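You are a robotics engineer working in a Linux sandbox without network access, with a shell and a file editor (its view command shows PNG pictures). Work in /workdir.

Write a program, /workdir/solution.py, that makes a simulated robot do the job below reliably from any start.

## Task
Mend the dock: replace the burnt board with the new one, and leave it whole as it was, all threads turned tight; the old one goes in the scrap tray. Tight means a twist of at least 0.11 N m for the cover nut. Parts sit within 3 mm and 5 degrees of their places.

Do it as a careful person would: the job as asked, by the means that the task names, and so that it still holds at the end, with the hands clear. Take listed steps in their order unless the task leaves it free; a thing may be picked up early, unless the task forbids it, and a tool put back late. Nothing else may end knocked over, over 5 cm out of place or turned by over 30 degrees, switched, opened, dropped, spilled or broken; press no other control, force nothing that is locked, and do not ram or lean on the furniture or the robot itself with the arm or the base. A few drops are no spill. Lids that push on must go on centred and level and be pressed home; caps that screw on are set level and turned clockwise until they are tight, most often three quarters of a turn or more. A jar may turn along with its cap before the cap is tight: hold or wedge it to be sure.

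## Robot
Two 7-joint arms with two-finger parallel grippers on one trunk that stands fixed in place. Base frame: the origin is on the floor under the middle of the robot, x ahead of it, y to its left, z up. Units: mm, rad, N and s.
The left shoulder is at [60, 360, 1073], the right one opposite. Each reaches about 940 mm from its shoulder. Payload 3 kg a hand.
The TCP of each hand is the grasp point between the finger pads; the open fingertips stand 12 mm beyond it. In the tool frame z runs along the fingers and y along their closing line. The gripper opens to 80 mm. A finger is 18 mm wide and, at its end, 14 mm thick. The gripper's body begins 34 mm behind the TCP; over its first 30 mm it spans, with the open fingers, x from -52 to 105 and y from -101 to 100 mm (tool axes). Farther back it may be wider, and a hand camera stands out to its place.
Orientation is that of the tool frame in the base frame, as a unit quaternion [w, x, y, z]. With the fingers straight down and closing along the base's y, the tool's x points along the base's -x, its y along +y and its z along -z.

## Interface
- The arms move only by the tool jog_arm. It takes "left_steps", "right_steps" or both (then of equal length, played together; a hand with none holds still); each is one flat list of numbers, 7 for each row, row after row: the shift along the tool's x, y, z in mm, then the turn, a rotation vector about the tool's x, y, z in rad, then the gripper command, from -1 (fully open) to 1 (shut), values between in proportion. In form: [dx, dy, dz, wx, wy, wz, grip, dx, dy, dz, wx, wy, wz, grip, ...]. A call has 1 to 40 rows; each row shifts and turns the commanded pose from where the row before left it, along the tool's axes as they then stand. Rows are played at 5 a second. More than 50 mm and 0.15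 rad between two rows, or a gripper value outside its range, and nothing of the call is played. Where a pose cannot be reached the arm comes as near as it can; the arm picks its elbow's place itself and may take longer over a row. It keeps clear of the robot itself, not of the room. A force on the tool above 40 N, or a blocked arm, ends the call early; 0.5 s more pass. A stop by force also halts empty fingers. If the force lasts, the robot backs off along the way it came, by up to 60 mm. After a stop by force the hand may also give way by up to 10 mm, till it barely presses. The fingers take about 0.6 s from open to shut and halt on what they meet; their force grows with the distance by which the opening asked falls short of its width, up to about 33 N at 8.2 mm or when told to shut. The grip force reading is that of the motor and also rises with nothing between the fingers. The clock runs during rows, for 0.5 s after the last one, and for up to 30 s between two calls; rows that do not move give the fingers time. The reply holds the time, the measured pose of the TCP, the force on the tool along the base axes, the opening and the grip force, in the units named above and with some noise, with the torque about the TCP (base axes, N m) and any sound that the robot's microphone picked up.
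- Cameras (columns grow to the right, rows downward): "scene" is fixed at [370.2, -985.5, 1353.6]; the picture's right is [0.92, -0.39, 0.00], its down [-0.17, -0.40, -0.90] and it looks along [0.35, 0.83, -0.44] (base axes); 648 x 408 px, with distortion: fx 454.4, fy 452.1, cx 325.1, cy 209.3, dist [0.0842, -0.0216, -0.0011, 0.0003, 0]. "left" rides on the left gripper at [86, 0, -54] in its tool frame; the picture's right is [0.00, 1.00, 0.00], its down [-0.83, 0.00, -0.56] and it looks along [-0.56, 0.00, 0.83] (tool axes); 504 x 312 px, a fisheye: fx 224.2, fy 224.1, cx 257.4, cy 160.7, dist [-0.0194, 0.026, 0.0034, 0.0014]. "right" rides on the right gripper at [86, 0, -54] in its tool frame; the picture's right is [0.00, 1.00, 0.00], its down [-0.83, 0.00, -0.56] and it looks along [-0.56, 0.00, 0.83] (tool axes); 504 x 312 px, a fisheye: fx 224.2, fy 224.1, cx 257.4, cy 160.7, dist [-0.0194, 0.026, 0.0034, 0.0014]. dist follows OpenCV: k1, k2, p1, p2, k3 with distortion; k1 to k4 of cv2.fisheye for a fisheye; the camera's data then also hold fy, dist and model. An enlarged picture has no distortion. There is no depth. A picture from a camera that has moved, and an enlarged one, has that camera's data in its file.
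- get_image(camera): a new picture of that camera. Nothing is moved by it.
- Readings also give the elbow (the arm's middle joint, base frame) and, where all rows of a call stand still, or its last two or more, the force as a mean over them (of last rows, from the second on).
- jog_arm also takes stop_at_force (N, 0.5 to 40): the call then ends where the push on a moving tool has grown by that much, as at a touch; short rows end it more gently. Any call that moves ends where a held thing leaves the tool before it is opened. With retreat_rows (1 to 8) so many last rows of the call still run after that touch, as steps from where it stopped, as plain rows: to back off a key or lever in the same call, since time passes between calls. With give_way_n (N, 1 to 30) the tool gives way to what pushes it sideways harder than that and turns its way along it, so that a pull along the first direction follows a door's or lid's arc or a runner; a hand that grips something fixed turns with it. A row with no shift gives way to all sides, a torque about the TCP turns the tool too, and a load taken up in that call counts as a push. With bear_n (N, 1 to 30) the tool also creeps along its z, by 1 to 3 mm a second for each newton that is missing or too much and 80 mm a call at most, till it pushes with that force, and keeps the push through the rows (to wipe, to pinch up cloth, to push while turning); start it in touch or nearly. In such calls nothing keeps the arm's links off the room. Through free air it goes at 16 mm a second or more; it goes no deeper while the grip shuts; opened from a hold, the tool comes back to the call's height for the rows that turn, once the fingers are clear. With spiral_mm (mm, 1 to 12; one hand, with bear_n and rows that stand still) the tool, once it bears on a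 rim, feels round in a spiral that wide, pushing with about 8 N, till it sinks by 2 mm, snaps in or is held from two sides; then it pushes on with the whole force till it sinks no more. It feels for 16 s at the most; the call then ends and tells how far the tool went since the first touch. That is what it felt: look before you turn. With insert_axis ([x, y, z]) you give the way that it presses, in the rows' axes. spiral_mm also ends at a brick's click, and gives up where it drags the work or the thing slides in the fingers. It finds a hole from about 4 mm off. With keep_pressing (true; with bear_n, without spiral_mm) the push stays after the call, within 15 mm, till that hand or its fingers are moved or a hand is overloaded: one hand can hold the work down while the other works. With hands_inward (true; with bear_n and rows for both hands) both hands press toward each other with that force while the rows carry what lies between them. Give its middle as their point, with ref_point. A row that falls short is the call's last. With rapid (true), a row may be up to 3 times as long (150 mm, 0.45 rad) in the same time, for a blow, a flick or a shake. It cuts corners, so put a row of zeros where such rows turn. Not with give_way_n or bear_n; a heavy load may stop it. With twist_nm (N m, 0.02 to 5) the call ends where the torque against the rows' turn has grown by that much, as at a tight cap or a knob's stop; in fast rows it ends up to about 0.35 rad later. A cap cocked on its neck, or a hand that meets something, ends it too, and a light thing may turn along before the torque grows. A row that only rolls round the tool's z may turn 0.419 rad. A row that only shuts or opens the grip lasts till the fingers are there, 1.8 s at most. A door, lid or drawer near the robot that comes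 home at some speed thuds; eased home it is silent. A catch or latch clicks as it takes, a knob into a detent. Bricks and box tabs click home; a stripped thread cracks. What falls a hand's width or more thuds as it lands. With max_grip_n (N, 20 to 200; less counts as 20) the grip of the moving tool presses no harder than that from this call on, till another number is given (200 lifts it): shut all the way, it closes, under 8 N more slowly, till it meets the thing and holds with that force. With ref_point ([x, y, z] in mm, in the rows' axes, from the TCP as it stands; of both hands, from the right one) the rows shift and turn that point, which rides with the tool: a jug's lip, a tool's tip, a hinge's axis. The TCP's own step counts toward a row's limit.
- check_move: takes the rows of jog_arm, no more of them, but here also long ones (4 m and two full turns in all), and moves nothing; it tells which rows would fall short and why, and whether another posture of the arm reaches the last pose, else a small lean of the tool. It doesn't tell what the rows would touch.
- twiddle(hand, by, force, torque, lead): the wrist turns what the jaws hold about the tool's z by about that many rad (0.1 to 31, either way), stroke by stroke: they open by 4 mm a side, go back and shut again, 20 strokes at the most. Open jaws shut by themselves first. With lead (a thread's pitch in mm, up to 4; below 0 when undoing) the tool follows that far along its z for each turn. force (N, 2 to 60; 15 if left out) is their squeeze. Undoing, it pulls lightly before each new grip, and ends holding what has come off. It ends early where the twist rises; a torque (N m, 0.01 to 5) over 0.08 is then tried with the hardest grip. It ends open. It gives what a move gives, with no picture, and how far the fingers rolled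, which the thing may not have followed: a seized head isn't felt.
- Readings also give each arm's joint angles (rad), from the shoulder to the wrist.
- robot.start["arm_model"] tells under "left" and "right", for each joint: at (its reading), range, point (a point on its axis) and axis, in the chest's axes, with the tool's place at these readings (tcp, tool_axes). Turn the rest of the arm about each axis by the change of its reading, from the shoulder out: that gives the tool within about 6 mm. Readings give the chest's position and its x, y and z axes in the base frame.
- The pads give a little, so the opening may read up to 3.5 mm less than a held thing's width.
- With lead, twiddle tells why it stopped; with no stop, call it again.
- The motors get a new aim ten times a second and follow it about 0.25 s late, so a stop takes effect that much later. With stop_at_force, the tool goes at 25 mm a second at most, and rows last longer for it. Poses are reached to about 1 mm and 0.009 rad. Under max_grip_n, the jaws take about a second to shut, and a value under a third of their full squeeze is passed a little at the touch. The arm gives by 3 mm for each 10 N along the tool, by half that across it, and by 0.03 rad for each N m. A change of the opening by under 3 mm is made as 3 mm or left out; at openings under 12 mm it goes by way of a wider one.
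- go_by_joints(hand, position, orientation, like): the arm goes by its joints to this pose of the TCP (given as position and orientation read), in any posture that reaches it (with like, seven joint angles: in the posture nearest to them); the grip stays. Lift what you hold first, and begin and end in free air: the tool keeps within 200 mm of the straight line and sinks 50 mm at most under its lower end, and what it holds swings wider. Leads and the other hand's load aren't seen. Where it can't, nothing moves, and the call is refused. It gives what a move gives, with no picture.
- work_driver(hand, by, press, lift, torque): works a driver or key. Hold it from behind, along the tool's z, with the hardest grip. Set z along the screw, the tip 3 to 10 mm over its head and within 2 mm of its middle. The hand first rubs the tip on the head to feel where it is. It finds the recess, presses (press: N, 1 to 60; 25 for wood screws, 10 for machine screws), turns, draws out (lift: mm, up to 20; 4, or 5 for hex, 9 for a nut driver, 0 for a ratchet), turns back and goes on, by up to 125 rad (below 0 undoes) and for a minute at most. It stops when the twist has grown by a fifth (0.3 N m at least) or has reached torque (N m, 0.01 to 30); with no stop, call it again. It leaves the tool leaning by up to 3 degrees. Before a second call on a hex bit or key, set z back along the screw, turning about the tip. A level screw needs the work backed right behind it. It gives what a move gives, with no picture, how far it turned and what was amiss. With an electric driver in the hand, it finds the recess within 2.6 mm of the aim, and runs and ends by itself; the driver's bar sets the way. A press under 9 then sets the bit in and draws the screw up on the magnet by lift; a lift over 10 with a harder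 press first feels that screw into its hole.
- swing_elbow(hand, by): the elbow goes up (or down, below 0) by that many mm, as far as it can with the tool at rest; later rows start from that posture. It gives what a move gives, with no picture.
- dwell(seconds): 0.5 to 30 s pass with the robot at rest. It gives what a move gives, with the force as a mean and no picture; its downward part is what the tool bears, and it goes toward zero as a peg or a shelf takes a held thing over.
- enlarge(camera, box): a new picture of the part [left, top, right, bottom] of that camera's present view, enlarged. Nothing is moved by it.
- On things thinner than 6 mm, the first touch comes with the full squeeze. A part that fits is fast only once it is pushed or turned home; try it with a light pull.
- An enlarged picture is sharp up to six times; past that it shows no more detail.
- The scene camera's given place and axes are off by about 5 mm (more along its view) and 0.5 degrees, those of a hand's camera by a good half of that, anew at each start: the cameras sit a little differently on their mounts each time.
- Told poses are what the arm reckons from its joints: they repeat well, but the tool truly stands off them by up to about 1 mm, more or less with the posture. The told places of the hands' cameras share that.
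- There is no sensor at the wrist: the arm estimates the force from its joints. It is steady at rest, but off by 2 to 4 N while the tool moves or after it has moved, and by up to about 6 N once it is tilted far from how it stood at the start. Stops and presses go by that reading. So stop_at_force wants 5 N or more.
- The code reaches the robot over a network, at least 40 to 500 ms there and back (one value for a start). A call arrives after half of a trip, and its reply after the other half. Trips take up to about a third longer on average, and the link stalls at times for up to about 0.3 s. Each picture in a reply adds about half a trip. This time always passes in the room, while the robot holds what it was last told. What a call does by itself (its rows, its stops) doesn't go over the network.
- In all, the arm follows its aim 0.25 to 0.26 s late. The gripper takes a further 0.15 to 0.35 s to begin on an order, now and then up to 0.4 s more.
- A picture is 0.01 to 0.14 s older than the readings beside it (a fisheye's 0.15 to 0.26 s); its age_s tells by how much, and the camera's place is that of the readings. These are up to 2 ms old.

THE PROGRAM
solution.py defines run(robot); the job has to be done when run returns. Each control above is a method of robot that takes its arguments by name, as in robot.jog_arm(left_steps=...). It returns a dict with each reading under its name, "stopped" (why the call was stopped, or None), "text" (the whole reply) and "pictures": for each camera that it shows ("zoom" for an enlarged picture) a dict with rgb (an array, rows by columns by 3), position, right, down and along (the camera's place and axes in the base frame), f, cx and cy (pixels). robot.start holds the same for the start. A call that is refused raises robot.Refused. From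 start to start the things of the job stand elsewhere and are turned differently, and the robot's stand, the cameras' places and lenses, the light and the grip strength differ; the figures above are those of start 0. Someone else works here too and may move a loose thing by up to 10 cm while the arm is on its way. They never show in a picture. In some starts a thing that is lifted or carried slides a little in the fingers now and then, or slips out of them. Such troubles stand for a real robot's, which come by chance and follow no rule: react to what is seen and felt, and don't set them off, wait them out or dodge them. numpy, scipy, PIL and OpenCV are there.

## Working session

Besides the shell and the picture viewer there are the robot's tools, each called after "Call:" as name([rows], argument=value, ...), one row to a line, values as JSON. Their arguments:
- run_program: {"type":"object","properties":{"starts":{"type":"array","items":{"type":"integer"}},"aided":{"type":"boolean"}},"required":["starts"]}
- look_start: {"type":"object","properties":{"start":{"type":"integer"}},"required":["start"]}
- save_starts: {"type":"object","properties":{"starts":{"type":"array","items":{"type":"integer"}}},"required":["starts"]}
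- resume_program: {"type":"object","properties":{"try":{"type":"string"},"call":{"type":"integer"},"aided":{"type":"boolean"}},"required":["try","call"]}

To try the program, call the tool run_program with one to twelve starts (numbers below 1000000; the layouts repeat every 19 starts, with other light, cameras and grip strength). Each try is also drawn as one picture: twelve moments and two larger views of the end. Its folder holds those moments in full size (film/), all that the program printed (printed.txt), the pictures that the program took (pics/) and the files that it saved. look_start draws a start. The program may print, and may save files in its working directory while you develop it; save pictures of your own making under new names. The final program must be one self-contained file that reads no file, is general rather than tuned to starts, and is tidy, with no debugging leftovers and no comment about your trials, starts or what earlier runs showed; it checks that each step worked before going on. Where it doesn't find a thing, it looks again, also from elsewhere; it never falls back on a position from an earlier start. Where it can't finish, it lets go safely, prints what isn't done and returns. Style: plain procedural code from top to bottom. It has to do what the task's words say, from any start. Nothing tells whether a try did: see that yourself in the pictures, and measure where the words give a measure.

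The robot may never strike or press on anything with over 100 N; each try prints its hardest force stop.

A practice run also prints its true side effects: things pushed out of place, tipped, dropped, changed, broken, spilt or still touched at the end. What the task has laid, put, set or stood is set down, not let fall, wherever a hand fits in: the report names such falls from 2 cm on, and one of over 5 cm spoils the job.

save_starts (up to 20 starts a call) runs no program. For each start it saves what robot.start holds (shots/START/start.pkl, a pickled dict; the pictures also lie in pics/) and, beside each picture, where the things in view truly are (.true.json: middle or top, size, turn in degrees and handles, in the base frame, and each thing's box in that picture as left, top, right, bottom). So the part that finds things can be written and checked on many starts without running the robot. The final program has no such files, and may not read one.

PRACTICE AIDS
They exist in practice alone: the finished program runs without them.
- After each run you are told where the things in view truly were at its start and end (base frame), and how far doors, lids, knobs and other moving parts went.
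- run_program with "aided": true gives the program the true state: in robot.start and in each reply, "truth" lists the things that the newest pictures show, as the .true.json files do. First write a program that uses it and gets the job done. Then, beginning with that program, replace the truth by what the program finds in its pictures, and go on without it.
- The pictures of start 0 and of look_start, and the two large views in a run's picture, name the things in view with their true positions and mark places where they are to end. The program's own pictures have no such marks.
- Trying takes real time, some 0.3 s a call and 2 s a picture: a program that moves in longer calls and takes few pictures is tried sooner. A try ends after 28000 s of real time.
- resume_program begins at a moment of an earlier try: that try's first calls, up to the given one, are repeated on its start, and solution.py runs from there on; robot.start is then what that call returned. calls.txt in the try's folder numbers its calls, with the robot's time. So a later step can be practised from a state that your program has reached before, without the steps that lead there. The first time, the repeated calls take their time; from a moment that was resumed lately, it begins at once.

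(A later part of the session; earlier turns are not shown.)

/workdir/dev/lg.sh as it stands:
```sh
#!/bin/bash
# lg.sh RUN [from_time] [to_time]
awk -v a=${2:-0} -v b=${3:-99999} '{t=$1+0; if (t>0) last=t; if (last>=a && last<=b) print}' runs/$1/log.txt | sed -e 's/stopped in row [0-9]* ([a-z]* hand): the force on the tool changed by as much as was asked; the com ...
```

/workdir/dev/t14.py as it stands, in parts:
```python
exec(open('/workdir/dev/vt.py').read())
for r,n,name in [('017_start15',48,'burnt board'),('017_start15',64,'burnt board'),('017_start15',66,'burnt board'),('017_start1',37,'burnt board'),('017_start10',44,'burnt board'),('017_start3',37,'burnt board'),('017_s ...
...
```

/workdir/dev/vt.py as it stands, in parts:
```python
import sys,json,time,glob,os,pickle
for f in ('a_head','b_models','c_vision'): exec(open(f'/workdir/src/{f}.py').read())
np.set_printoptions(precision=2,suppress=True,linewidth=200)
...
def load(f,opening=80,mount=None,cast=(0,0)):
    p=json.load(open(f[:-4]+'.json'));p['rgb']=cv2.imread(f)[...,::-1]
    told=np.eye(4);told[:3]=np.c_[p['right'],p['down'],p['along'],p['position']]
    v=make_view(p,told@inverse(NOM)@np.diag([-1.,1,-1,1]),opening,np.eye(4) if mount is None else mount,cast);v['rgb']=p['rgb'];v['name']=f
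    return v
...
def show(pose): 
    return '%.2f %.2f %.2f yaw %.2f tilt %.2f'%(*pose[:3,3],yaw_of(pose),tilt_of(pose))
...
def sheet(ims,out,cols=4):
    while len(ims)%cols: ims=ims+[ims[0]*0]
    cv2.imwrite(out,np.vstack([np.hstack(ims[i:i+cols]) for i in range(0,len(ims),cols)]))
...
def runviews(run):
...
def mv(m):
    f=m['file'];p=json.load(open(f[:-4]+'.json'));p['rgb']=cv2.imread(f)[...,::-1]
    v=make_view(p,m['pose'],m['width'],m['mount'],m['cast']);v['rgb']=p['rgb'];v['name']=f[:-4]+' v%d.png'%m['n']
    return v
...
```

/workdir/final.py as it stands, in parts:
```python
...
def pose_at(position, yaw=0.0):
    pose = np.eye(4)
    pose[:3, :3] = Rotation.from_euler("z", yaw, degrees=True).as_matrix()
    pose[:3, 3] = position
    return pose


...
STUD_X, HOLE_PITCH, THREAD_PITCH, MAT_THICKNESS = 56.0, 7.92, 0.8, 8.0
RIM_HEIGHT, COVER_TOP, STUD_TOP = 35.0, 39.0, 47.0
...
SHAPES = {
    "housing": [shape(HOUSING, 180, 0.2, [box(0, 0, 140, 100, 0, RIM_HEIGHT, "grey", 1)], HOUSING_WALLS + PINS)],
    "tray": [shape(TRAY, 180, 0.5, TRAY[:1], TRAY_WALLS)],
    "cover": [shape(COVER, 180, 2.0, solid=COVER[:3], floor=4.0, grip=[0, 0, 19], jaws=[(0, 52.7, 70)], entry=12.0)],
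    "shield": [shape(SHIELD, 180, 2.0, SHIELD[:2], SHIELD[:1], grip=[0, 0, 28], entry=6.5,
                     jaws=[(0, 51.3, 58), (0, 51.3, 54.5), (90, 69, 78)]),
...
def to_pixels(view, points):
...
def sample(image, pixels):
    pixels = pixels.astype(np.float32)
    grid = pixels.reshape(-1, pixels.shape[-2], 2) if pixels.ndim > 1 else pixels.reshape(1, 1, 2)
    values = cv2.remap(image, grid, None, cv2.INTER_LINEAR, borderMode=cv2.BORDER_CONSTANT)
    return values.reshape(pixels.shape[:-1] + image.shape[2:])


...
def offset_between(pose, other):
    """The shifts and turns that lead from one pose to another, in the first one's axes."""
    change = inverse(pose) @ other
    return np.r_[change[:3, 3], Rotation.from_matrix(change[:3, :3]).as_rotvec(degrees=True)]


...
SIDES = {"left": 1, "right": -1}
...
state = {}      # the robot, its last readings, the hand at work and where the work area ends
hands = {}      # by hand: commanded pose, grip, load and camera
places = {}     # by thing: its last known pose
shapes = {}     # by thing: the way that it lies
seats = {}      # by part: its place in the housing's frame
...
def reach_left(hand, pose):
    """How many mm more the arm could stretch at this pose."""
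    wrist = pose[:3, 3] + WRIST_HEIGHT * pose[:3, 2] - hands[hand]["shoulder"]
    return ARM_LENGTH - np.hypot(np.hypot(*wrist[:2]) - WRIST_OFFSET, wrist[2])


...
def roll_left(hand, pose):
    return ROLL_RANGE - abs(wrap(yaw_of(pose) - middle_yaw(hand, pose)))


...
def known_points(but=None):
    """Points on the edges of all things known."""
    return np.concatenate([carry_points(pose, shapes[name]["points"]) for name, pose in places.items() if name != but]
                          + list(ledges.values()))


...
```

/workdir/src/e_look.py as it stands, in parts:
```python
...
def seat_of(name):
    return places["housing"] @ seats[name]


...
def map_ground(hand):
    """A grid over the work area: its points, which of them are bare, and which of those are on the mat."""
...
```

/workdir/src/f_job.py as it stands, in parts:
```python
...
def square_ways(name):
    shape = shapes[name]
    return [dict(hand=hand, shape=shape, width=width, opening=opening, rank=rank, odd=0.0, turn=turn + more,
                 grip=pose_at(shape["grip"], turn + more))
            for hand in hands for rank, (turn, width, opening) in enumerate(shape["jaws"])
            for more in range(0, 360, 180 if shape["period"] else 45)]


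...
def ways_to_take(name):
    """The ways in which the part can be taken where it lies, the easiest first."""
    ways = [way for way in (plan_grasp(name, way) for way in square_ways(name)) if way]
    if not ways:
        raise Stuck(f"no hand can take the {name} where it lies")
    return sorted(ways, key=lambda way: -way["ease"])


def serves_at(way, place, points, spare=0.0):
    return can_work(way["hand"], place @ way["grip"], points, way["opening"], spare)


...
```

```bash
cd /workdir; export OMP_NUM_THREADS=1; cat > dev/gm.py <<'E'
# gm.py OUT run:n1,n2 ... -> ortho ground picture with bare map
import sys
exec(open('/workdir/dev/vt.py').read())
for f in ('d_robot','e_look','f_job'): exec(open(f'/workdir/src/{f}.py').read())
def setup(meta,m):
    places.clear();places.update(m['places']);shapes.update({k:SHAPES[k][i] for k,i in m['shapes'].items()})
ims=[]
for a in sys.argv[2:]:
    run,ns=a.split(':');meta=runviews(run)
    if ns=='last': ns=[m['n'] for m in meta if 'zoom' not in m['file']][-2:]
    else: ns=list(map(int,ns.split(',')))
    setup(meta,meta[ns[-1]]);V=[mv(meta[n]) for n in ns];it=iter(V)
    overview=lambda *a,**k: next(it)
    g=map_ground('left');G=g['grid']
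    fine=cv2.resize(G,None,fx=3,fy=3,interpolation=cv2.INTER_LINEAR);im=np.zeros(fine.shape,np.uint8)
    for v in V:
        px=to_pixels(v,fine-[0,0,4]);s=sample(v['seen'],px)>0.5;im[s]=sample(np.ascontiguousarray(v['rgb'][...,::-1]),px)[s]
    im=(255*(im/255.)**0.7).astype(np.uint8);b=cv2.resize(g['bare'],None,fx=3,fy=3,interpolation=cv2.INTER_NEAREST)>0
    im2=im.copy();im2[~b]=im2[~b]*[0.5,0.3,1]
    o=np.vstack([im[::-1,::-1],im2[::-1,::-1]]).copy();cv2.putText(o,'%s x%d..%d y%d..%d'%(run,G[0,0,0],G[-1,0,0],G[0,-1,1],G[0,0,1]),(5,20),0,0.7,(0,255,255),2);ims.append(o)
sheet(ims,sys.argv[1],2)
E
python3 dev/gm.py /tmp/m/a.png 018_start7:last 018_start11:last 018_start15:last 018_start2:19,20; for s in 7 11 15; do grep -E "choose_spot|move_to_spot" runs/018_start$s/log.txt | cut -c1-170; done
```

```text
  65.7  choose_spot left nut {left turn0 op30 odd0.0 tilt0} [  0 -45  45 -90  90 180] -> [775.2 152.8 858.0 y-0.0 t0.0]
 322.0  choose_spot right nut {right turn0 op30 odd0.0 tilt0} [   0   45  -45   90  -90 -180] -> [612.9 -20.1 850.0 y-0.0 t0.0]
 540.8  > move_to_spot cover {right turn180 op70 odd0.0 tilt0} c98
  69.3  choose_spot left nut {left turn0 op30 odd0.0 tilt0} [  0 -45  45 -90  90 180] -> [630.4 72.0 858.4 y-0.0 t0.0]
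 334.3  choose_spot right nut {right turn0 op30 odd0.0 tilt0} [   0   45  -45   90  -90 -180] -> [594.3 -148.9 858.7 y-0.0 t0.0]
 550.1  > move_to_spot cover {right turn180 op70 odd0.0 tilt0} c100
 120.1  choose_spot left nut {left turn0 op30 odd0.0 tilt0} [  0 -45  45 -90  90 180] -> [688.4 -34.0 857.9 y-0.0 t0.0]
 396.5  choose_spot right nut {right turn0 op30 odd0.0 tilt0} [   0   45  -45   90  -90 -180] -> [687.8 26.5 858.0 y-0.0 t0.0]
 623.4  > move_to_spot cover {right turn180 op70 odd0.0 tilt0} c110
 634.7   choose_spot cover {right turn180 op70 odd0.0 tilt0} [ -90.67   89.33   -0.67 -180.67]  None -> [645.5 -115.7 857.8 y-90.7 t0.0]
 676.1  > move_to_spot shield {right turn180 op58 odd0.0 tilt0} c133
 687.1   choose_spot shield {right turn180 op58 odd0.0 tilt0} [ -90.8   89.2   -0.8 -180.8]  None -> [627.3 34.2 850.5 y-0.8 t0.0]
 753.2  choose_spot burnt board {right turn180 op31 odd0.0 tilt0} [-180 -135 -225  -90 -270 -360] -> [627.1 100.1 850.4 y-180.0 t0.0]
 802.6  > move_to_spot new board {left turn180 op31 odd0.0 tilt0} c186
 826.2   choose_spot new board {left turn180 op31 odd0.0 tilt0} [-180 -225 -135 -270  -90    0]  None -> [699.3 70.3 858.3 y-180.0 t0.0]
```

View /tmp/m/a.png

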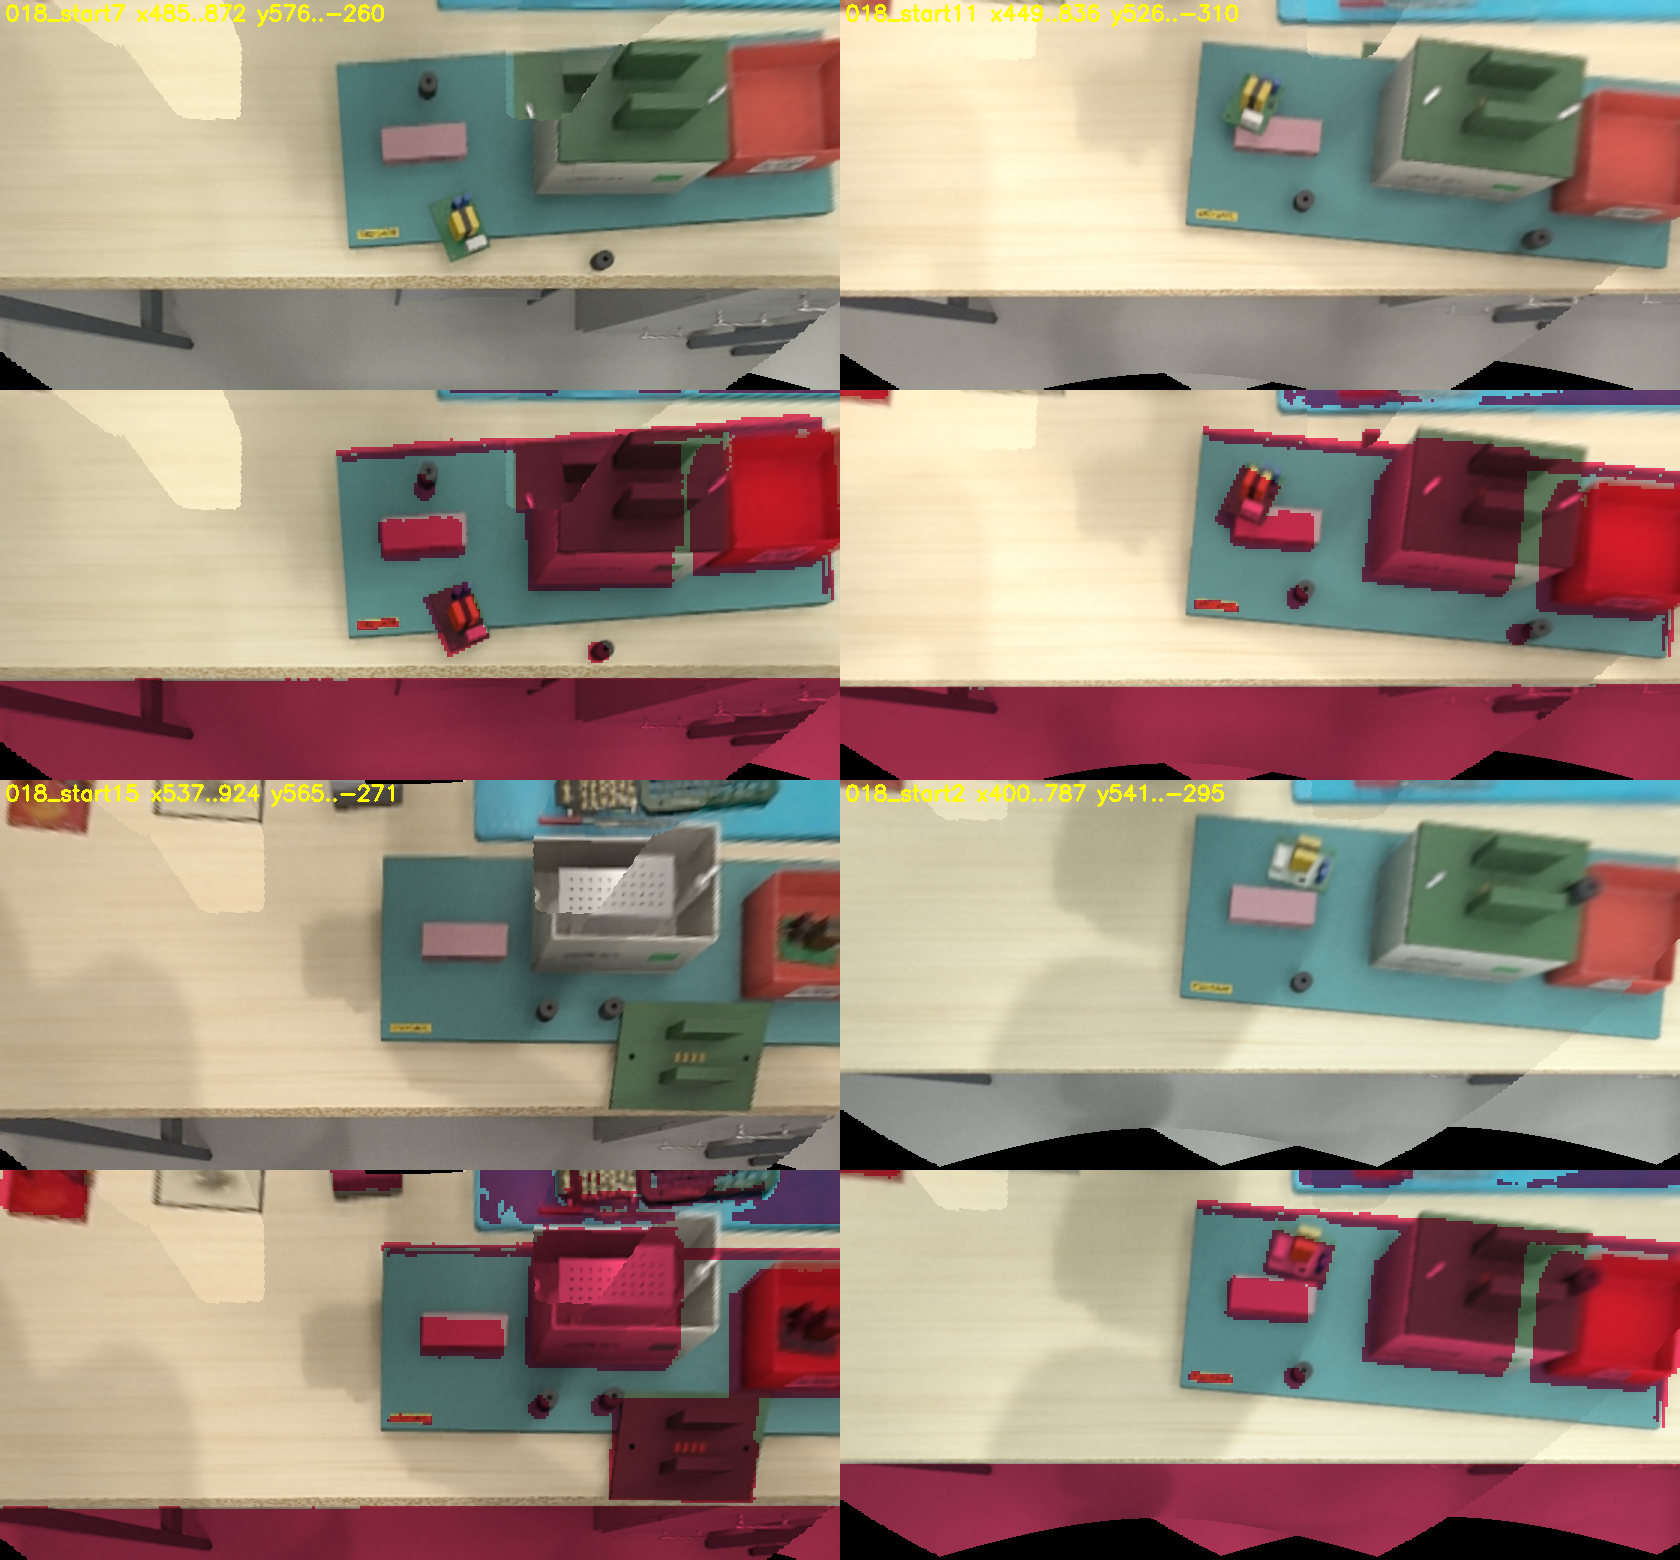

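```bash
cd /workdir; export OMP_NUM_THREADS=1; dev/lg.sh 018_start15 630 680| cut -c1-150; dev/lg.sh 018_start15 930 | cut -c1-150; cat > dev/pl.py <<'E'
# planning sandbox: load(run, n) sets places/hands
import sys
exec(open('/workdir/dev/vt.py').read())
for f in ('d_robot','e_look','f_job'): exec(open(f'/workdir/src/{f}.py').read())
def setup(run,n=-1):
    meta=runviews(run);m=meta[n]
    places.clear();places.update(m['places']);shapes.update({k:SHAPES[k][i] for k,i in m['shapes'].items()})
    for h in SIDES: hands[h]=dict(shoulder=np.array([60,360*SIDES[h],1073.]),aim=m['pose'],load=None)
    state.update({'working':m['hand'],'right end':min(places['tray'][1,3]-84,places['housing'][1,3]-170)})
    seats.update({"cover": pose_at([0, 0, RIM_HEIGHT]), "shield": pose_at([0, 0, 4.8]),"burnt board": pose_at([0, 0, 10]),"new board": pose_at([0, 0, 10]), "left nut": pose_at([-STUD_X, 0, COVER_TOP]),"right nut": pose_at([STUD_X, 0, COVER_TOP])})
    ns=[k['n'] for k in meta[:m['n']+1] if 'zoom' not in k['file']][-2:]
    V=[mv(meta[k]) for k in ns];globals()['overview']=lambda *a,**k:(V.append(V.pop(0)),V[0])[1]
    globals()['use']=lambda h:h
    map_ground('left');return meta
E
cat > /tmp/t.py <<'E'
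exec(open('/workdir/dev/pl.py').read())
setup('018_start15')
print(show(places['cover']))
for w in ways_to_take('cover'): print(w['hand'],w['turn'],w['odd'],w['ease'],show(w['pose']),serves_at(w,seat_of('cover'),known_points('cover')),reach_left(w['hand'],seat_of('cover')),offset_between(pose_at([0,0,19],w['turn']),w['grip']))
for w in square_ways('cover'): print(w['hand'],w['turn'],reach_left(w['hand'],seat_of('cover')@w['grip']),roll_left(w['hand'],seat_of('cover')@w['grip']),roll_left(w['hand'],places['cover']@w['grip']))
E
python3 /tmp/t.py
```

```text
 634.7   choose_spot cover {right turn180 op70 odd0.0 tilt0} [ -90.67   89.33   -0.67 -180.67]  None -> [645.5 -115.7 857.8 y-90.7 t0.0]
 640.1     fit v35 cover 777.4 -31.6 892.9 y-90.7 t0.1 s0.97
 640.1   > close_on cover {right turn180 op70 odd0.0 tilt0} [645.5 -115.7 857.8 y-90.7 t0.0] False c117
 651.1    lower right [777.4 -31.6 911.9 y89.3 t0.0] -> 0.34
 655.7   > set_down right [645.5 -115.7 857.8 y-90.7 t0.0] c124
 666.4       stop: touch  645.0 -115.1 877.2 y89.4 t0.2 52.6 F [-0.4, 0.1, 1.6]
 666.4    lower right [645.5 -115.4 877.2 y89.3 t0.2] -> 0.02
 672.0     fit v36 cover 645.9 -115.0 855.6 y-90.8 t7.3 s0.95
 672.0 set_aside -> True
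 672.0 > set_aside shield c131
 676.1    fit v37 housing 777.3 -31.8 858.5 y-90.8 t0.1 s0.93
 676.1  > move_to_spot shield {right turn180 op58 odd0.0 tilt0} c133
 932.3    fit v62 housing 777.3 -32.0 858.6 y-90.8 t0.2 s0.92
 935.2    fit v63 new board 777.1 -32.4 868.4 y-90.6 t0.4 s0.78
 935.2    fit v63 new board 777.1 -32.4 868.4 y-90.6 t0.4 s0.78
 935.2    fit v63 new board 777.1 -32.5 868.6 y89.3 t0.1 s0.46
 935.2    fit v63 new board 777.1 -32.5 868.7 y89.3 t0.1 s0.46
 935.2  SEATED new board True [ 0.42 -0.17 -0.18 -0.02  0.45  0.21]
 935.2 fit -> True
 935.2 > fit shield c240
 938.9    fit v64 housing 777.3 -31.9 858.4 y-90.8 t0.2 s0.92
 941.6    fit v65 housing 777.4 -31.9 858.2 y-90.8 t0.2 s0.92
 946.7    fit v66 shield 627.3 33.9 850.5 y-0.3 t0.9 s0.84
 946.7  > close_on shield {right turn180 op58 odd0.0 tilt0} [627.3 33.9 850.5 y-0.3 t0.0] True c246
 957.3   lower right [627.3 33.9 878.5 y179.7 t0.0] -> -0.45
 957.3      fit v67 shield 628.0 34.0 850.7 y-0.4 t0.5 s0.87
 957.3   close_range_bias right shield -> [0.7 0.2 0.2 y-0.0 t0.5]
 962.3  > fit_in_dock right shield c254
 967.8     fit v68 shield 777.8 -32.1 899.1 y-91.0 t0.2 s0.92
 967.8   hold 0.8 -0.3 27.7 y-179.9 t0.4 change [-0.6   0.32  0.05  0.07 -0.14 -0.14]
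 967.8     fit v69 housing 777.4 -32.0 858.4 y-90.8 t0.0 s0.91
 975.6   lower right [777.1 -32.7 904.2 y89.3 t0.4] -> -0.25
 975.6     fit v70 shield 777.5 -32.8 876.4 y-90.5 t0.8 s0.88
 975.6   hold 0.7 -0.4 27.7 y-179.9 t0.4 change [ 0.07  0.14 -0.05  0.04 -0.04  0.01]
 975.6   > push_home right shield [777.4 -31.9 863.0 y-90.8 t0.0] c261
 978.1    align 1 [-0.1 -0.1  0.2]
 981.2    lower right [777.0 -32.6 890.7 y89.3 t0.4] -> 0.30
 987.4    fit v71 housing 777.2 -31.8 858.3 y-90.8 t0.2 s0.94
 990.1    fit v72 shield 777.7 -32.4 863.2 y-90.8 t0.3 s0.87
 990.1  SEATED shield True [ 0.59  0.54  0.16 -0.04  0.32  0.06]
 990.1 fit -> True
 990.1 > fit cover c269
 993.0    fit v73 housing 777.4 -31.8 858.1 y-90.8 t0.2 s0.94
Stopped: there is no free place for the cover. Not done: put back the cover; tighten the left nut; tighten the right nut; check the scrap tray.
1004.1 > park right c276
645.85 -114.99 855.63 yaw -90.81 tilt 7.33
right 180 0.0 31.0 643.43 -115.04 874.47 yaw 89.19 tilt 7.33 True 17.57432560965367 [0. 0. 0. 0. 0. 0.]
left 0 0.0 25.0 643.43 -115.04 874.47 yaw -90.81 tilt 7.33 False -10.91305944383896 [0. 0. 0. 0. 0. 0.]
left 0 -11.865034734880396 146.83977298529254 157.34194025256514
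left 180 -11.865034734880396 1.1602270147074591 -9.34194025256511
right 0 16.583740688397143 3.6152078842124524 5.413195861611513
right 180 16.583740688397143 144.38479211578755 142.5868041383885
```

```bash
cd /workdir && wc -l src/*.py && cat src/f_job.py
```

```text
   59 src/a_head.py
  132 src/b_models.py
  400 src/c_vision.py
  251 src/d_robot.py
  382 src/e_look.py
  504 src/f_job.py
 1728 total


# ---------------------------------------------------------------- planning grasps
# A way to take a part names the hand, the jaws' turn, width and opening, and the hand's pose on the part (grip).
# Where the square grasp is blocked or out of reach, the hand pitches, rolls, rises or slides along the part.

VARIANTS = sorted(((abs(pitch) / 4 + rise / 2 + 2 * abs(slide), abs(roll) / 3, pitch, roll, rise, slide)
                   for pitch in (0, -3, 3, -6, 6, -10, 10, -16, 16, -24, 24) for roll in (0, -3, 3, -6, 6, -10, 10)
                   for rise in (0, 2, 4, 6) for slide in (0, -0.5, 0.5, -1, 1)), key=lambda item: item[0] + item[1])
SHIFTS = [(0, 0), (-0.7, 0), (0.7, 0), (0, 0.6), (0, -0.6), (-1.4, 0), (1.4, 0), (-0.7, 0.6), (0.7, -0.6), (-0.7, -0.6),
          (0.7, 0.6), (0, 1.2), (0, -1.2)]
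PAD_DEPTH, TIPPING_LEAN, TIPPING_ROOM = 6.0, -33.0, (125.0, 60.0)


def square_ways(name):
    shape = shapes[name]
    return [dict(hand=hand, shape=shape, width=width, opening=opening, rank=rank, odd=0.0, turn=turn + more,
                 grip=pose_at(shape["grip"], turn + more))
            for hand in hands for rank, (turn, width, opening) in enumerate(shape["jaws"])
            for more in range(0, 360, 180 if shape["period"] else 45)]


def plan_grasp(name, way):
    """The way with the nearest grasp that fits the part as it lies, or None."""
    hand, shape, place, points = way["hand"], shapes[name], resting_pose(name), known_points(name)
    middle = pose_at(np.subtract(shape["grip"], [0, 0, PAD_DEPTH]), way["turn"])
    tips = [[i * FINGER_HALF_WIDTH, j * (way["opening"] / 2 + FINGER_THICKNESS), -FINGERTIP] for i in (-1, 1) for j in (-1, 1)]
    if reach_left(hand, place) < -100 or roll_left(hand, place @ middle) < 6:
        return None
    for odd, rolled, pitch, roll, rise, slide in VARIANTS:
        pads = middle @ turned([0, pitch, 0], [slide * way["width"] / 4, 0, rise])
        local = pads @ turned([roll, 0, 0]) @ pose_at([0, 0, PAD_DEPTH])
        pose = place @ local
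        if (tilt_of(pose) < 30 and carry_points(local, tips)[:, 2].min() > shape["floor"] + 0.5
                and carry_points(pose, tips)[:, 2].min() > corners_at(name, place)[:, 2].min() + 0.5
                and carry_points(pose, BODY_CORNERS)[:, 2].min() > mat_height() + 10
                and can_work(hand, pose, points, way["opening"])):
            ease = (min(reach_left(hand, pose), 20) + min(roll_left(hand, pose), 40) / 8
                    + 6 * (hand == state["working"]) - 4 * (odd + rolled + way["rank"]))
            return dict(way, pose=pose, grip=pads @ pose_at([0, 0, PAD_DEPTH]), odd=odd, ease=ease)
    return None


def ways_to_take(name):
    """The ways in which the part can be taken where it lies, the easiest first."""
    ways = [way for way in (plan_grasp(name, way) for way in square_ways(name)) if way]
    if not ways:
        raise Stuck(f"no hand can take the {name} where it lies")
    return sorted(ways, key=lambda way: -way["ease"])


def serves_at(way, place, points, spare=0.0):
    return can_work(way["hand"], place @ way["grip"], points, way["opening"], spare)


def footprint(way):
    """Half the sides of the ground that the part and the open fingers need."""
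    fingers = np.abs(way["grip"][:2, :2]) @ [FINGER_HALF_WIDTH, way["opening"] / 2 + FINGER_THICKNESS]
    return np.maximum(np.abs(way["shape"]["corners"][:, :2]).max(axis=0), fingers)


def first_spot(ground, name, way, yaws, also=lambda spot: True, half=None):
    points = known_points(name)
    for reach, spare in ((40, 7), (7, 0)):
        for spot in free_spots(ground, footprint(way) if half is None else half, yaws):
            if reach_left(way["hand"], spot @ way["grip"]) >= reach and serves_at(way, spot, points, spare) and also(spot):
                return spot
    return None


def choose_spot(name, way, yaws, also=lambda spot: True, half=None):
    """A free place on which this way can set the part down, with room kept for the large parts still in the dock."""
    ground = map_ground(use(way["hand"]))
    for large in ("cover", "shield"):
        if name.endswith("nut") and is_seated(large, 3.0) and half is None and "new board" not in seats:
            plain = next(way for way in square_ways(large) if way["hand"] == max(
                hands, key=lambda hand: min(20, reach_left(hand, raised(places["housing"], 40)))))
            spot = first_spot(ground, large, plain, [yaw_of(places[large])])
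            if spot is not None:
                occupy(ground, carry_points(spot, corners_of([box(0, 0, *(2 * footprint(plain) + 10), 0, 1)])))
    spot = first_spot(ground, name, way, yaws, also, half)
    if spot is None:
        raise Stuck(f"there is no free place for the {name}")
    return spot


def all_yaws(name, way):
    """Turns for a part that is set aside: as it was in the dock, or those that suit the hand."""
    if name in ("cover", "shield") and is_upright(name):
        return yaw_of(places["housing"]) + np.array([0, 180, 90, -90])
    return np.array([0, -45, 45, -90, 90, 180]) * SIDES[way["hand"]] - way["turn"]


# ---------------------------------------------------------------- handling parts

def close_on(name, way, spare, measured=False):
    """Go down on the part, close the fingers and lift it a little.

    spare: where it goes after a setback; measured: whether its hold is going to be measured.
    """
    hand, grasp, own = way["hand"], way["pose"], hands[way["hand"]]
    set_jaws(hand, way["opening"])
    travel(hand, grasp @ pose_at([0, 0, 25]))
    above = own["aim"]
    go(hand, grasp @ pose_at([0, 0, 22]), step=4.0, guarded=True)
    go(hand, grasp @ pose_at([0, 0, 6]), step=4.0, guarded=True)
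    if lower(hand, grasp) > 3.0:
        tips = [[x, side * (way["opening"] / 2 + y), -FINGERTIP] for x in (-8, 0, 8) for y in (5, 13) for side in (-1, 1)]
        ledges[name] = np.r_[ledges.get(name, np.zeros((0, 3))), carry_points(hand_pose(hand), tips)]
        go(hand, above)
        raise Setback(f"the fingers met something on their way down to the {name}")
    own["bias"] = close_range_bias(hand, name) if measured else np.eye(4)
    set_jaws(hand, 0)
    if abs(jaw_width(hand) - way["width"]) > 3:
        set_jaws(hand, way["opening"])
        go(hand, above)
        lost.add(name)
        raise Setback(f"the fingers did not close on the {name}")
    off = offset_between(grasp, hand_pose(hand)) * ([1, 0, 1, 0, 1, 0] if shapes[name]["period"] else [0, 0, 1, 0, 0, 0])
    hold = inverse(nudged(way["grip"], off[None])[0])
    own.update({"load": name, "hold": hold, "first hold": hold, "width": way["width"], "opening": way["opening"],
                "spare": spare})
    lift(hand, shapes[name].get("entry", 0) + 4)


def take(name, way, spare=None, measured=False):
    """Measure the part once more and take it."""
    locate(use(way["hand"]), name, yaw_of(way["pose"]))
    fresh = plan_grasp(name, way) if shapes[name] is way["shape"] else None
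    if fresh is None or fresh["odd"] > way["odd"] + 1.6:
        raise Setback(f"the {name} lies otherwise than planned for")
    close_on(name, fresh, levelled(places[name]) if spare is None else spare, measured)


def set_down(hand, spot):
    """Carry the load to a level place, lower it till it rests and let go."""
    own = hands[hand]
    name, goal = own["load"], spot @ inverse(own["hold"])
    if not can_work(hand, goal, known_points(name), 0.0):
        goal = within_reach(hand, levelled(goal))
    travel(hand, goal)
    lower(hand, goal, beyond=14.0, slow=8.0)
    let_go(hand)
    places[name] = pose_at([*places[name][:2, 3], spot[2, 3]], yaw_of(places[name]))


def put_back(hand):
    """After a setback, lay whatever the hand still holds on its spare place."""
    for _ in range(2):
        try:
            if hands[hand]["load"]:
                set_down(hand, hands[hand]["spare"])
        except Setback as setback:
            print(f"Setback: {setback}.")


def move_to_spot(name, way, yaws=None, also=lambda spot: True, half=None):
    spot = choose_spot(name, way, all_yaws(name, way) if yaws is None else yaws, also, half)
    take(name, way, spot)
    set_down(way["hand"], spot)
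    locate(way["hand"], name)


def way_to(name, wanted):
    """A wanted way to take the part; the part is moved to where there is one, if need be."""
    for _ in range(3):
        ways = ways_to_take(name)
        for way in ways:
            if wanted(way):
                use(way["hand"])
                return way
        ends, points = [way for way in square_ways(name) if wanted(way)], known_points(name)
        if not ends:
            raise Stuck(f"no hand reaches the place for the {name}")
        move_to_spot(name, ways[0], also=lambda spot: any(
            reach_left(end["hand"], spot) > 20 and serves_at(end, spot, points) for end in ends))
    raise Stuck(f"the {name} could not be brought within reach")


def turn_over(name):
    """Tip a fallen part onto its next side: take it with the hand leaning one way, set it down leaning the other."""
    hand, shape, points = "left", shapes[name], known_points(name)
    point, lean = shape["tipping"]
    grip = turned([0, TIPPING_LEAN, 0], point)

    def tipped(place):
        return raised(place @ turned([0, lean, 0], point), 60)

    def has_room(place):
        return reach_left(hand, place) > 50 and all(
            can_work(hand, raised(pose, -drop), points, 60) for pose, drop in ((place @ grip, 0), (tipped(place), 55)))

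    move_to_spot(name, way_to(name, lambda way: way["hand"] == hand), [90.0], has_room, TIPPING_ROOM)
    if shapes[name] is not shape:
        return
    place = pose_at(places[name][:3, 3], 90 + wrap(yaw_of(places[name]) - 90, shape["period"] or 0.01))
    if abs(wrap(yaw_of(place) - 90)) > 20 or not has_room(place):
        raise Setback(f"the {name} did not stay where it was to be turned over")
    _, width, opening = shape["jaws"][0]
    close_on(name, dict(hand=hand, pose=place @ grip, grip=grip, width=width, opening=opening), place)
    way = poses_between(hand, hands[hand]["aim"], place @ turned([0, lean, 0], point), 100.0)
    low = np.r_[corners_at(name, hands[hand]["hold"]), BODY_CORNERS, [[9, 0, -12], [-9, 0, -12]]]
    way = [raised(pose, place[2, 3] + 5 - carry_points(pose, low)[:, 2].min()) for pose in way]
    go(hand, *way)
    lower(hand, raised(way[-1], -5), beyond=5.0, slow=8.0)
    let_go(hand)
    go(hand, raised(hands[hand]["aim"], 50), raised(place, 130))
    places[name] = place
    lost.add(name)


def spot_in_tray(name, way):
    """Where this way can lay the part in the tray, best with the hand's bulky side over the dock; or None."""
    tray, points, corners = places["tray"], known_points(name), shapes[name]["corners"]
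    x, y, _ = tray[:3, 3] - places["housing"][:3, 3]
    offsets, spots = np.arange(-20, 21, 4), []
    for swing in (0, -10, 10, -20, 20, -40, 40):
        for point in carry_points(tray, [[i, j, TRAY_FLOOR[2]] for i in offsets for j in offsets]):
            spot = pose_at(point, np.degrees(np.arctan2(y, x)) + swing - way["turn"])
            room = (TRAY_FLOOR[:2] - np.abs(carry_points(inverse(tray) @ spot, corners)[:, :2])).min()
            if room >= 4:
                spots.append((min(room, 14) + min(reach_left(way["hand"], spot @ way["grip"]), 20) - abs(swing) / 5, spot))
    roomy = dict(way, opening=way["opening"] + 4)
    return next((spot for _, spot in sorted(spots, key=lambda spot: -spot[0]) if serves_at(roomy, spot, points)), None)


def lay_in_tray(name, way):
    """Lay the load in the tray, after making sure where the tray is."""
    hand = way["hand"]
    for _ in range(3):
        spot = spot_in_tray(name, dict(way, grip=inverse(hands[hand]["hold"])))
        if spot is None:
            break
        travel(hand, raised(spot @ inverse(hands[hand]["hold"]), 30))
        before = places["tray"]
        tray = recognise([look_past_load(hand)], "tray", before)
        if tray is None:
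            break
        places["tray"] = levelled(tray)
        if apart(tray, before) < 4:
            return set_down(hand, spot)
    lost.add("tray")
    raise Setback("the tray was not where it had been seen")


def push_home(hand, name, seat):
    """Lower the load into its seat. Where it lands on something, try a little aside, away from an end that rose."""
    own, entry = hands[hand], shapes[name]["entry"]
    shifts = [np.array(shift) for shift in SHIFTS]
    while shifts:
        shift = shifts.pop(0)
        goal = seat @ pose_at([*shift, 0]) @ inverse(own["hold"])
        align(hand, raised(goal, entry + 2.5))
        if lower(hand, goal, beyond=2.0, slow=entry + 3) < 1.5:
            return
        lift(hand, goal[2, 3] + entry + 7 - own["aim"][2, 3])
        before = own["hold"]
        measure_hold(hand)
        about_x, about_y = offset_between(before, own["hold"])[3:5]
        if np.hypot(about_x, about_y) > 1.5:
            shifts = [other for other in shifts if (other - shift) @ unit(np.array([about_y, -about_x])) > 0.3]
    raise Setback(f"the {name} did not go into its place")


def fit_in_dock(hand, name):
    """Carry the load over the housing, make sure of both, and put the one into the other."""
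    own, entry, seat = hands[hand], shapes[name]["entry"], seat_of(name)
    goal = seat @ inverse(own["hold"])
    if name == "cover":
        travel(hand, within_reach(hand, raised(goal, entry + 6) @ pose_at([18, 0, 0])))
    else:
        travel(hand, raised(goal, RIM_HEIGHT + 6 - seats[name][2, 3]))
    measure_hold(hand)
    if not is_still_there(hand, HOUSING, places["housing"], corners_at("housing")):
        raise Setback("the dock was not where it had been seen")
    goal = seat @ inverse(own["hold"])
    go(hand, raised(goal, max(own["aim"][2, 3] - goal[2, 3], entry + 6)), step=5.0)
    if name != "cover":
        if lower(hand, raised(goal, entry + 7)) > 2:
            lift(hand, 10)
            raise Setback(f"the {name} met something on its way in")
        measure_hold(hand)
    push_home(hand, name, seat)
    let_go(hand)


def grip_nut_on_stud(hand, name):
    set_jaws(hand, shapes[name]["jaws"][0][2])
    grasp = pose_at(places[name][:3, 3] + shapes[name]["grip"], yaw_of(hands[hand]["aim"]))
    align(hand, raised(grasp, 13))
    if lower(hand, grasp) > 2.5:
        go(hand, raised(grasp, 30))
        raise Setback("the fingers met something on their way down to the nut")


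def twiddle(hand, by, **options):
    reply = call("twiddle", hand=hand, by=by, force=30, lead=THREAD_PITCH * np.sign(by), **options)
    hands[hand].update(aim=hand_pose(hand), grip=1 - jaw_width(hand) / 40)
    return reply["stopped"] or ""


# ---------------------------------------------------------------- the steps of the job
# Each step makes one attempt and gives whether a last look showed it done.

TIGHT = 0.25        # N m asked of the wrist, well over the 0.11 that counts as tight


def is_on_stud(name):
    return is_upright(name) and apart(places[name], seat_of(name)) < 4 and places[name][2, 3] > mat_height() + 30


def is_in_tray(name):
    x, y, z = carry_points(inverse(places["tray"]), corners_at(name)).T
    return np.abs(x).max() < TRAY_FLOOR[0] + 4 and np.abs(y).max() < TRAY_FLOOR[1] + 4 and z.min() < TRAY_FLOOR[2] + 5


def set_aside(name):
    if not is_aside(name):
        locate_dock()
        move_to_spot(name, ways_to_take(name)[0])
    return is_aside(name)


def unscrew(name):
    if not is_on_stud(name):
        return set_aside(name)
    hand = use(best_hand(seat_of(name)))
    way = next(way for way in square_ways(name) if way["hand"] == hand)
    spot = choose_spot(name, way, all_yaws(name, way))
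    locate_dock()
    locate(use(hand), name)
    if not is_on_stud(name):
        return False
    grip_nut_on_stud(hand, name)
    own = hands[hand]
    for _ in range(5):
        twiddle(hand, -31)
        if jaw_width(hand) < way["width"] + 2.5:
            break
    else:
        go(hand, raised(own["aim"], 30))
        raise Setback(f"the {name} did not come off")
    own.update(load=name, grip=1.0, hold=inverse(way["grip"]), width=way["width"], opening=way["opening"], spare=spot)
    set_down(hand, spot)
    locate(hand, name)
    return is_aside(name)


def scrap(name):
    if "new board" not in seats:
        hand = locate_dock()
        turn = yaw_of(inverse(places["housing"]) @ locate(hand, name))
        seats["new board"] = seats[name] = seats[name] @ pose_at([0, 0, 0], 180 * round(turn / 180))
        search(hand, "tray", places["tray"][:3, 3])
    if not is_in_tray(name):
        way = way_to(name, lambda way: spot_in_tray(name, way) is not None)
        take(name, way, None if is_aside(name) else choose_spot(name, way, all_yaws(name, way)))
        lay_in_tray(name, way)
        locate(way["hand"], name, yaw_of(hands[way["hand"]]["aim"]))
    return is_in_tray(name)


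def check_scrap(name):
    hand = use(best_hand(places["tray"]))
    search(hand, "tray", places["tray"][:3, 3])
    locate(hand, name)
    return scrap(name)


def way_to_seat(name):
    """A nearly square way to take the part, with which the hand can also put it into its seat."""
    seat, points = seat_of(name), known_points(name)
    enough = min(20, max(reach_left(hand, seat) for hand in hands))
    return way_to(name, lambda way: way["odd"] <= (2.6 if shapes[name]["period"] else 0)
                  and reach_left(way["hand"], seat) >= enough
                  and (not shapes[name]["period"] or serves_at(way, seat, points)))


def fit(name):
    slack = 1.3 if name == "cover" else 1.0
    if not is_upright(name):
        turn_over(name)
    elif not is_aside(name) and not is_seated(name, slack):
        set_aside(name)
    elif is_aside(name):
        locate_dock()
        way = way_to_seat(name)
        spare = choose_spot(name, way, all_yaws(name, way)) if tilt_of(places[name]) > 6 else None
        locate(way["hand"], "housing", yaw_of(seat_of(name) @ way["grip"]))
        take(name, way, spare, measured=True)
        fit_in_dock(way["hand"], name)
        if name != "cover":
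            locate(way["hand"], "housing")
        locate(way["hand"], name)
    return is_seated(name, slack)


def put_nut_on_stud(name):
    """Set the nut on the tip of its stud. Gives the hand, which still holds it."""
    way = way_to_seat(name)
    hand, seat = way["hand"], seat_of(name)
    corners = carry_points(seat, corners_of(NUT))
    views = look_closely(hand, corners, two_sides(hand, seat), 32.0)
    stud, score = fit_from(views, STUD, seat, [2, 2, 0.5, 0.02, 0.02, 0.01])
    stud = stud if score >= SURE else seat
    take(name, way, measured=True)
    yaw = yaw_of(hands[hand]["aim"])
    tip = STUD_TOP - COVER_TOP
    travel(hand, within_reach(hand, pose_at(stud[:3, 3], yaw) @ pose_at([8, 0, tip + 6 + shapes[name]["grip"][2]])))
    measure_hold(hand)
    if not (is_still_there(hand, STUD, stud, corners) or is_still_there(hand, COVER, places["cover"], corners_at("cover"))):
        raise Setback(f"the stud for the {name} was not where it had been seen")
    yaw = yaw_of(hands[hand]["aim"] @ hands[hand]["hold"])
    push_home(hand, name, pose_at(stud[:3, 3] + [0, 0, tip - shapes[name]["entry"]], yaw))
    places[name], hands[hand]["load"] = hand_pose(hand) @ hands[hand]["hold"], None
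    return hand


def screw_on(name):
    if not is_upright(name):
        turn_over(name)
        return False
    if not is_aside(name) and not is_on_stud(name):
        set_aside(name)
        return False
    locate_dock()
    if is_on_stud(name):
        hand = use(best_hand(seat_of(name)))
        locate(hand, name)
        if not is_on_stud(name):
            return False
        grip_nut_on_stud(hand, name)
    else:
        hand = put_nut_on_stud(name)
    tight = any("rose to the torque" in twiddle(hand, 31, torque=TIGHT) for _ in range(4))
    set_jaws(hand, shapes[name]["jaws"][0][2])
    go(hand, within_reach(hand, raised(hands[hand]["aim"], 30)), step=10.0)
    places[name] = seat_of(name)
    locate_dock()
    locate(use(hand), name)
    if is_on_stud(name) and places[name][2, 3] > seat_of(name)[2, 3] + 1.5:
        unscrew(name)
    return tight and is_on_stud(name)


def attempts(step, name):
    """Run a step until it reports that it is done, first finding whatever has gone astray."""
    for _ in range(12):
        try:
            for thing in sorted(lost):
                search(use(best_hand(places[thing])), thing, places[thing][:3, 3])
            if step(name):
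                return
        except Setback as setback:
            print(f"Setback: {setback}.")
            put_back(state["working"])
    raise Stuck(f"the {name} could not be handled")


def prepare(robot):
    state.update({"robot": robot, "readings": dict(robot.start), "working": "left", "right end": -np.inf})
    for memory in (places, seats, lost, ledges):
        memory.clear()
    shapes.update({name: ways[0] for name, ways in SHAPES.items()})
    chest = pose_at(robot.start["chest position"])
    chest[:3, :3] = np.transpose(robot.start["chest axes"])
    for hand in SIDES:
        picture = robot.start["pictures"][hand]
        hands[hand] = dict(aim=hand_pose(hand), grip=-1.0, load=None, calibrated=False, mount=np.eye(4),
                           shoulder=carry_points(chest, robot.start["arm_model"][hand]["point"][0]),
                           camera=inverse(hand_pose(hand)) @ told_pose(picture), lens=lens_of(picture),
                           size=picture["rgb"].shape[1::-1], cast=colour_cast(np.asarray(picture["rgb"])))


def survey():
    """Find the dock, calibrate the hand that works at it, and find the tray and the new board."""
    park("right")
    find_dock("left")
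    state["right end"] = places["housing"][1, 3] - 220
    feel_height()
    dock = places["housing"][:3, 3]
    search(state["working"], "tray", dock + [0, -80, 0])
    state["right end"] = min(places["tray"][1, 3] - 84, dock[1] - 170)
    search(use("left"), "new board", dock + [0, 140, 0])


def run(robot):
    prepare(robot)
    steps = [("unscrew the left nut", unscrew, "left nut"), ("unscrew the right nut", unscrew, "right nut"),
             ("lift off the cover", set_aside, "cover"), ("lift off the shield", set_aside, "shield"),
             ("scrap the burnt board", scrap, "burnt board"), ("fit the new board", fit, "new board"),
             ("put back the shield", fit, "shield"), ("put back the cover", fit, "cover"),
             ("tighten the left nut", screw_on, "left nut"), ("tighten the right nut", screw_on, "right nut"),
             ("check the scrap tray", check_scrap, "burnt board")]
    try:
        survey()
        while steps:
            attempts(*steps[0][1:])
            steps.pop(0)
        print("The dock is mended.")
    except (Stuck, Setback, robot.Refused) as trouble:
        print(f"Stopped: {trouble}. Not done: {'; '.join(step[0] for step in steps)}.")
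        put_back(state["working"])
    park(state["working"])
```

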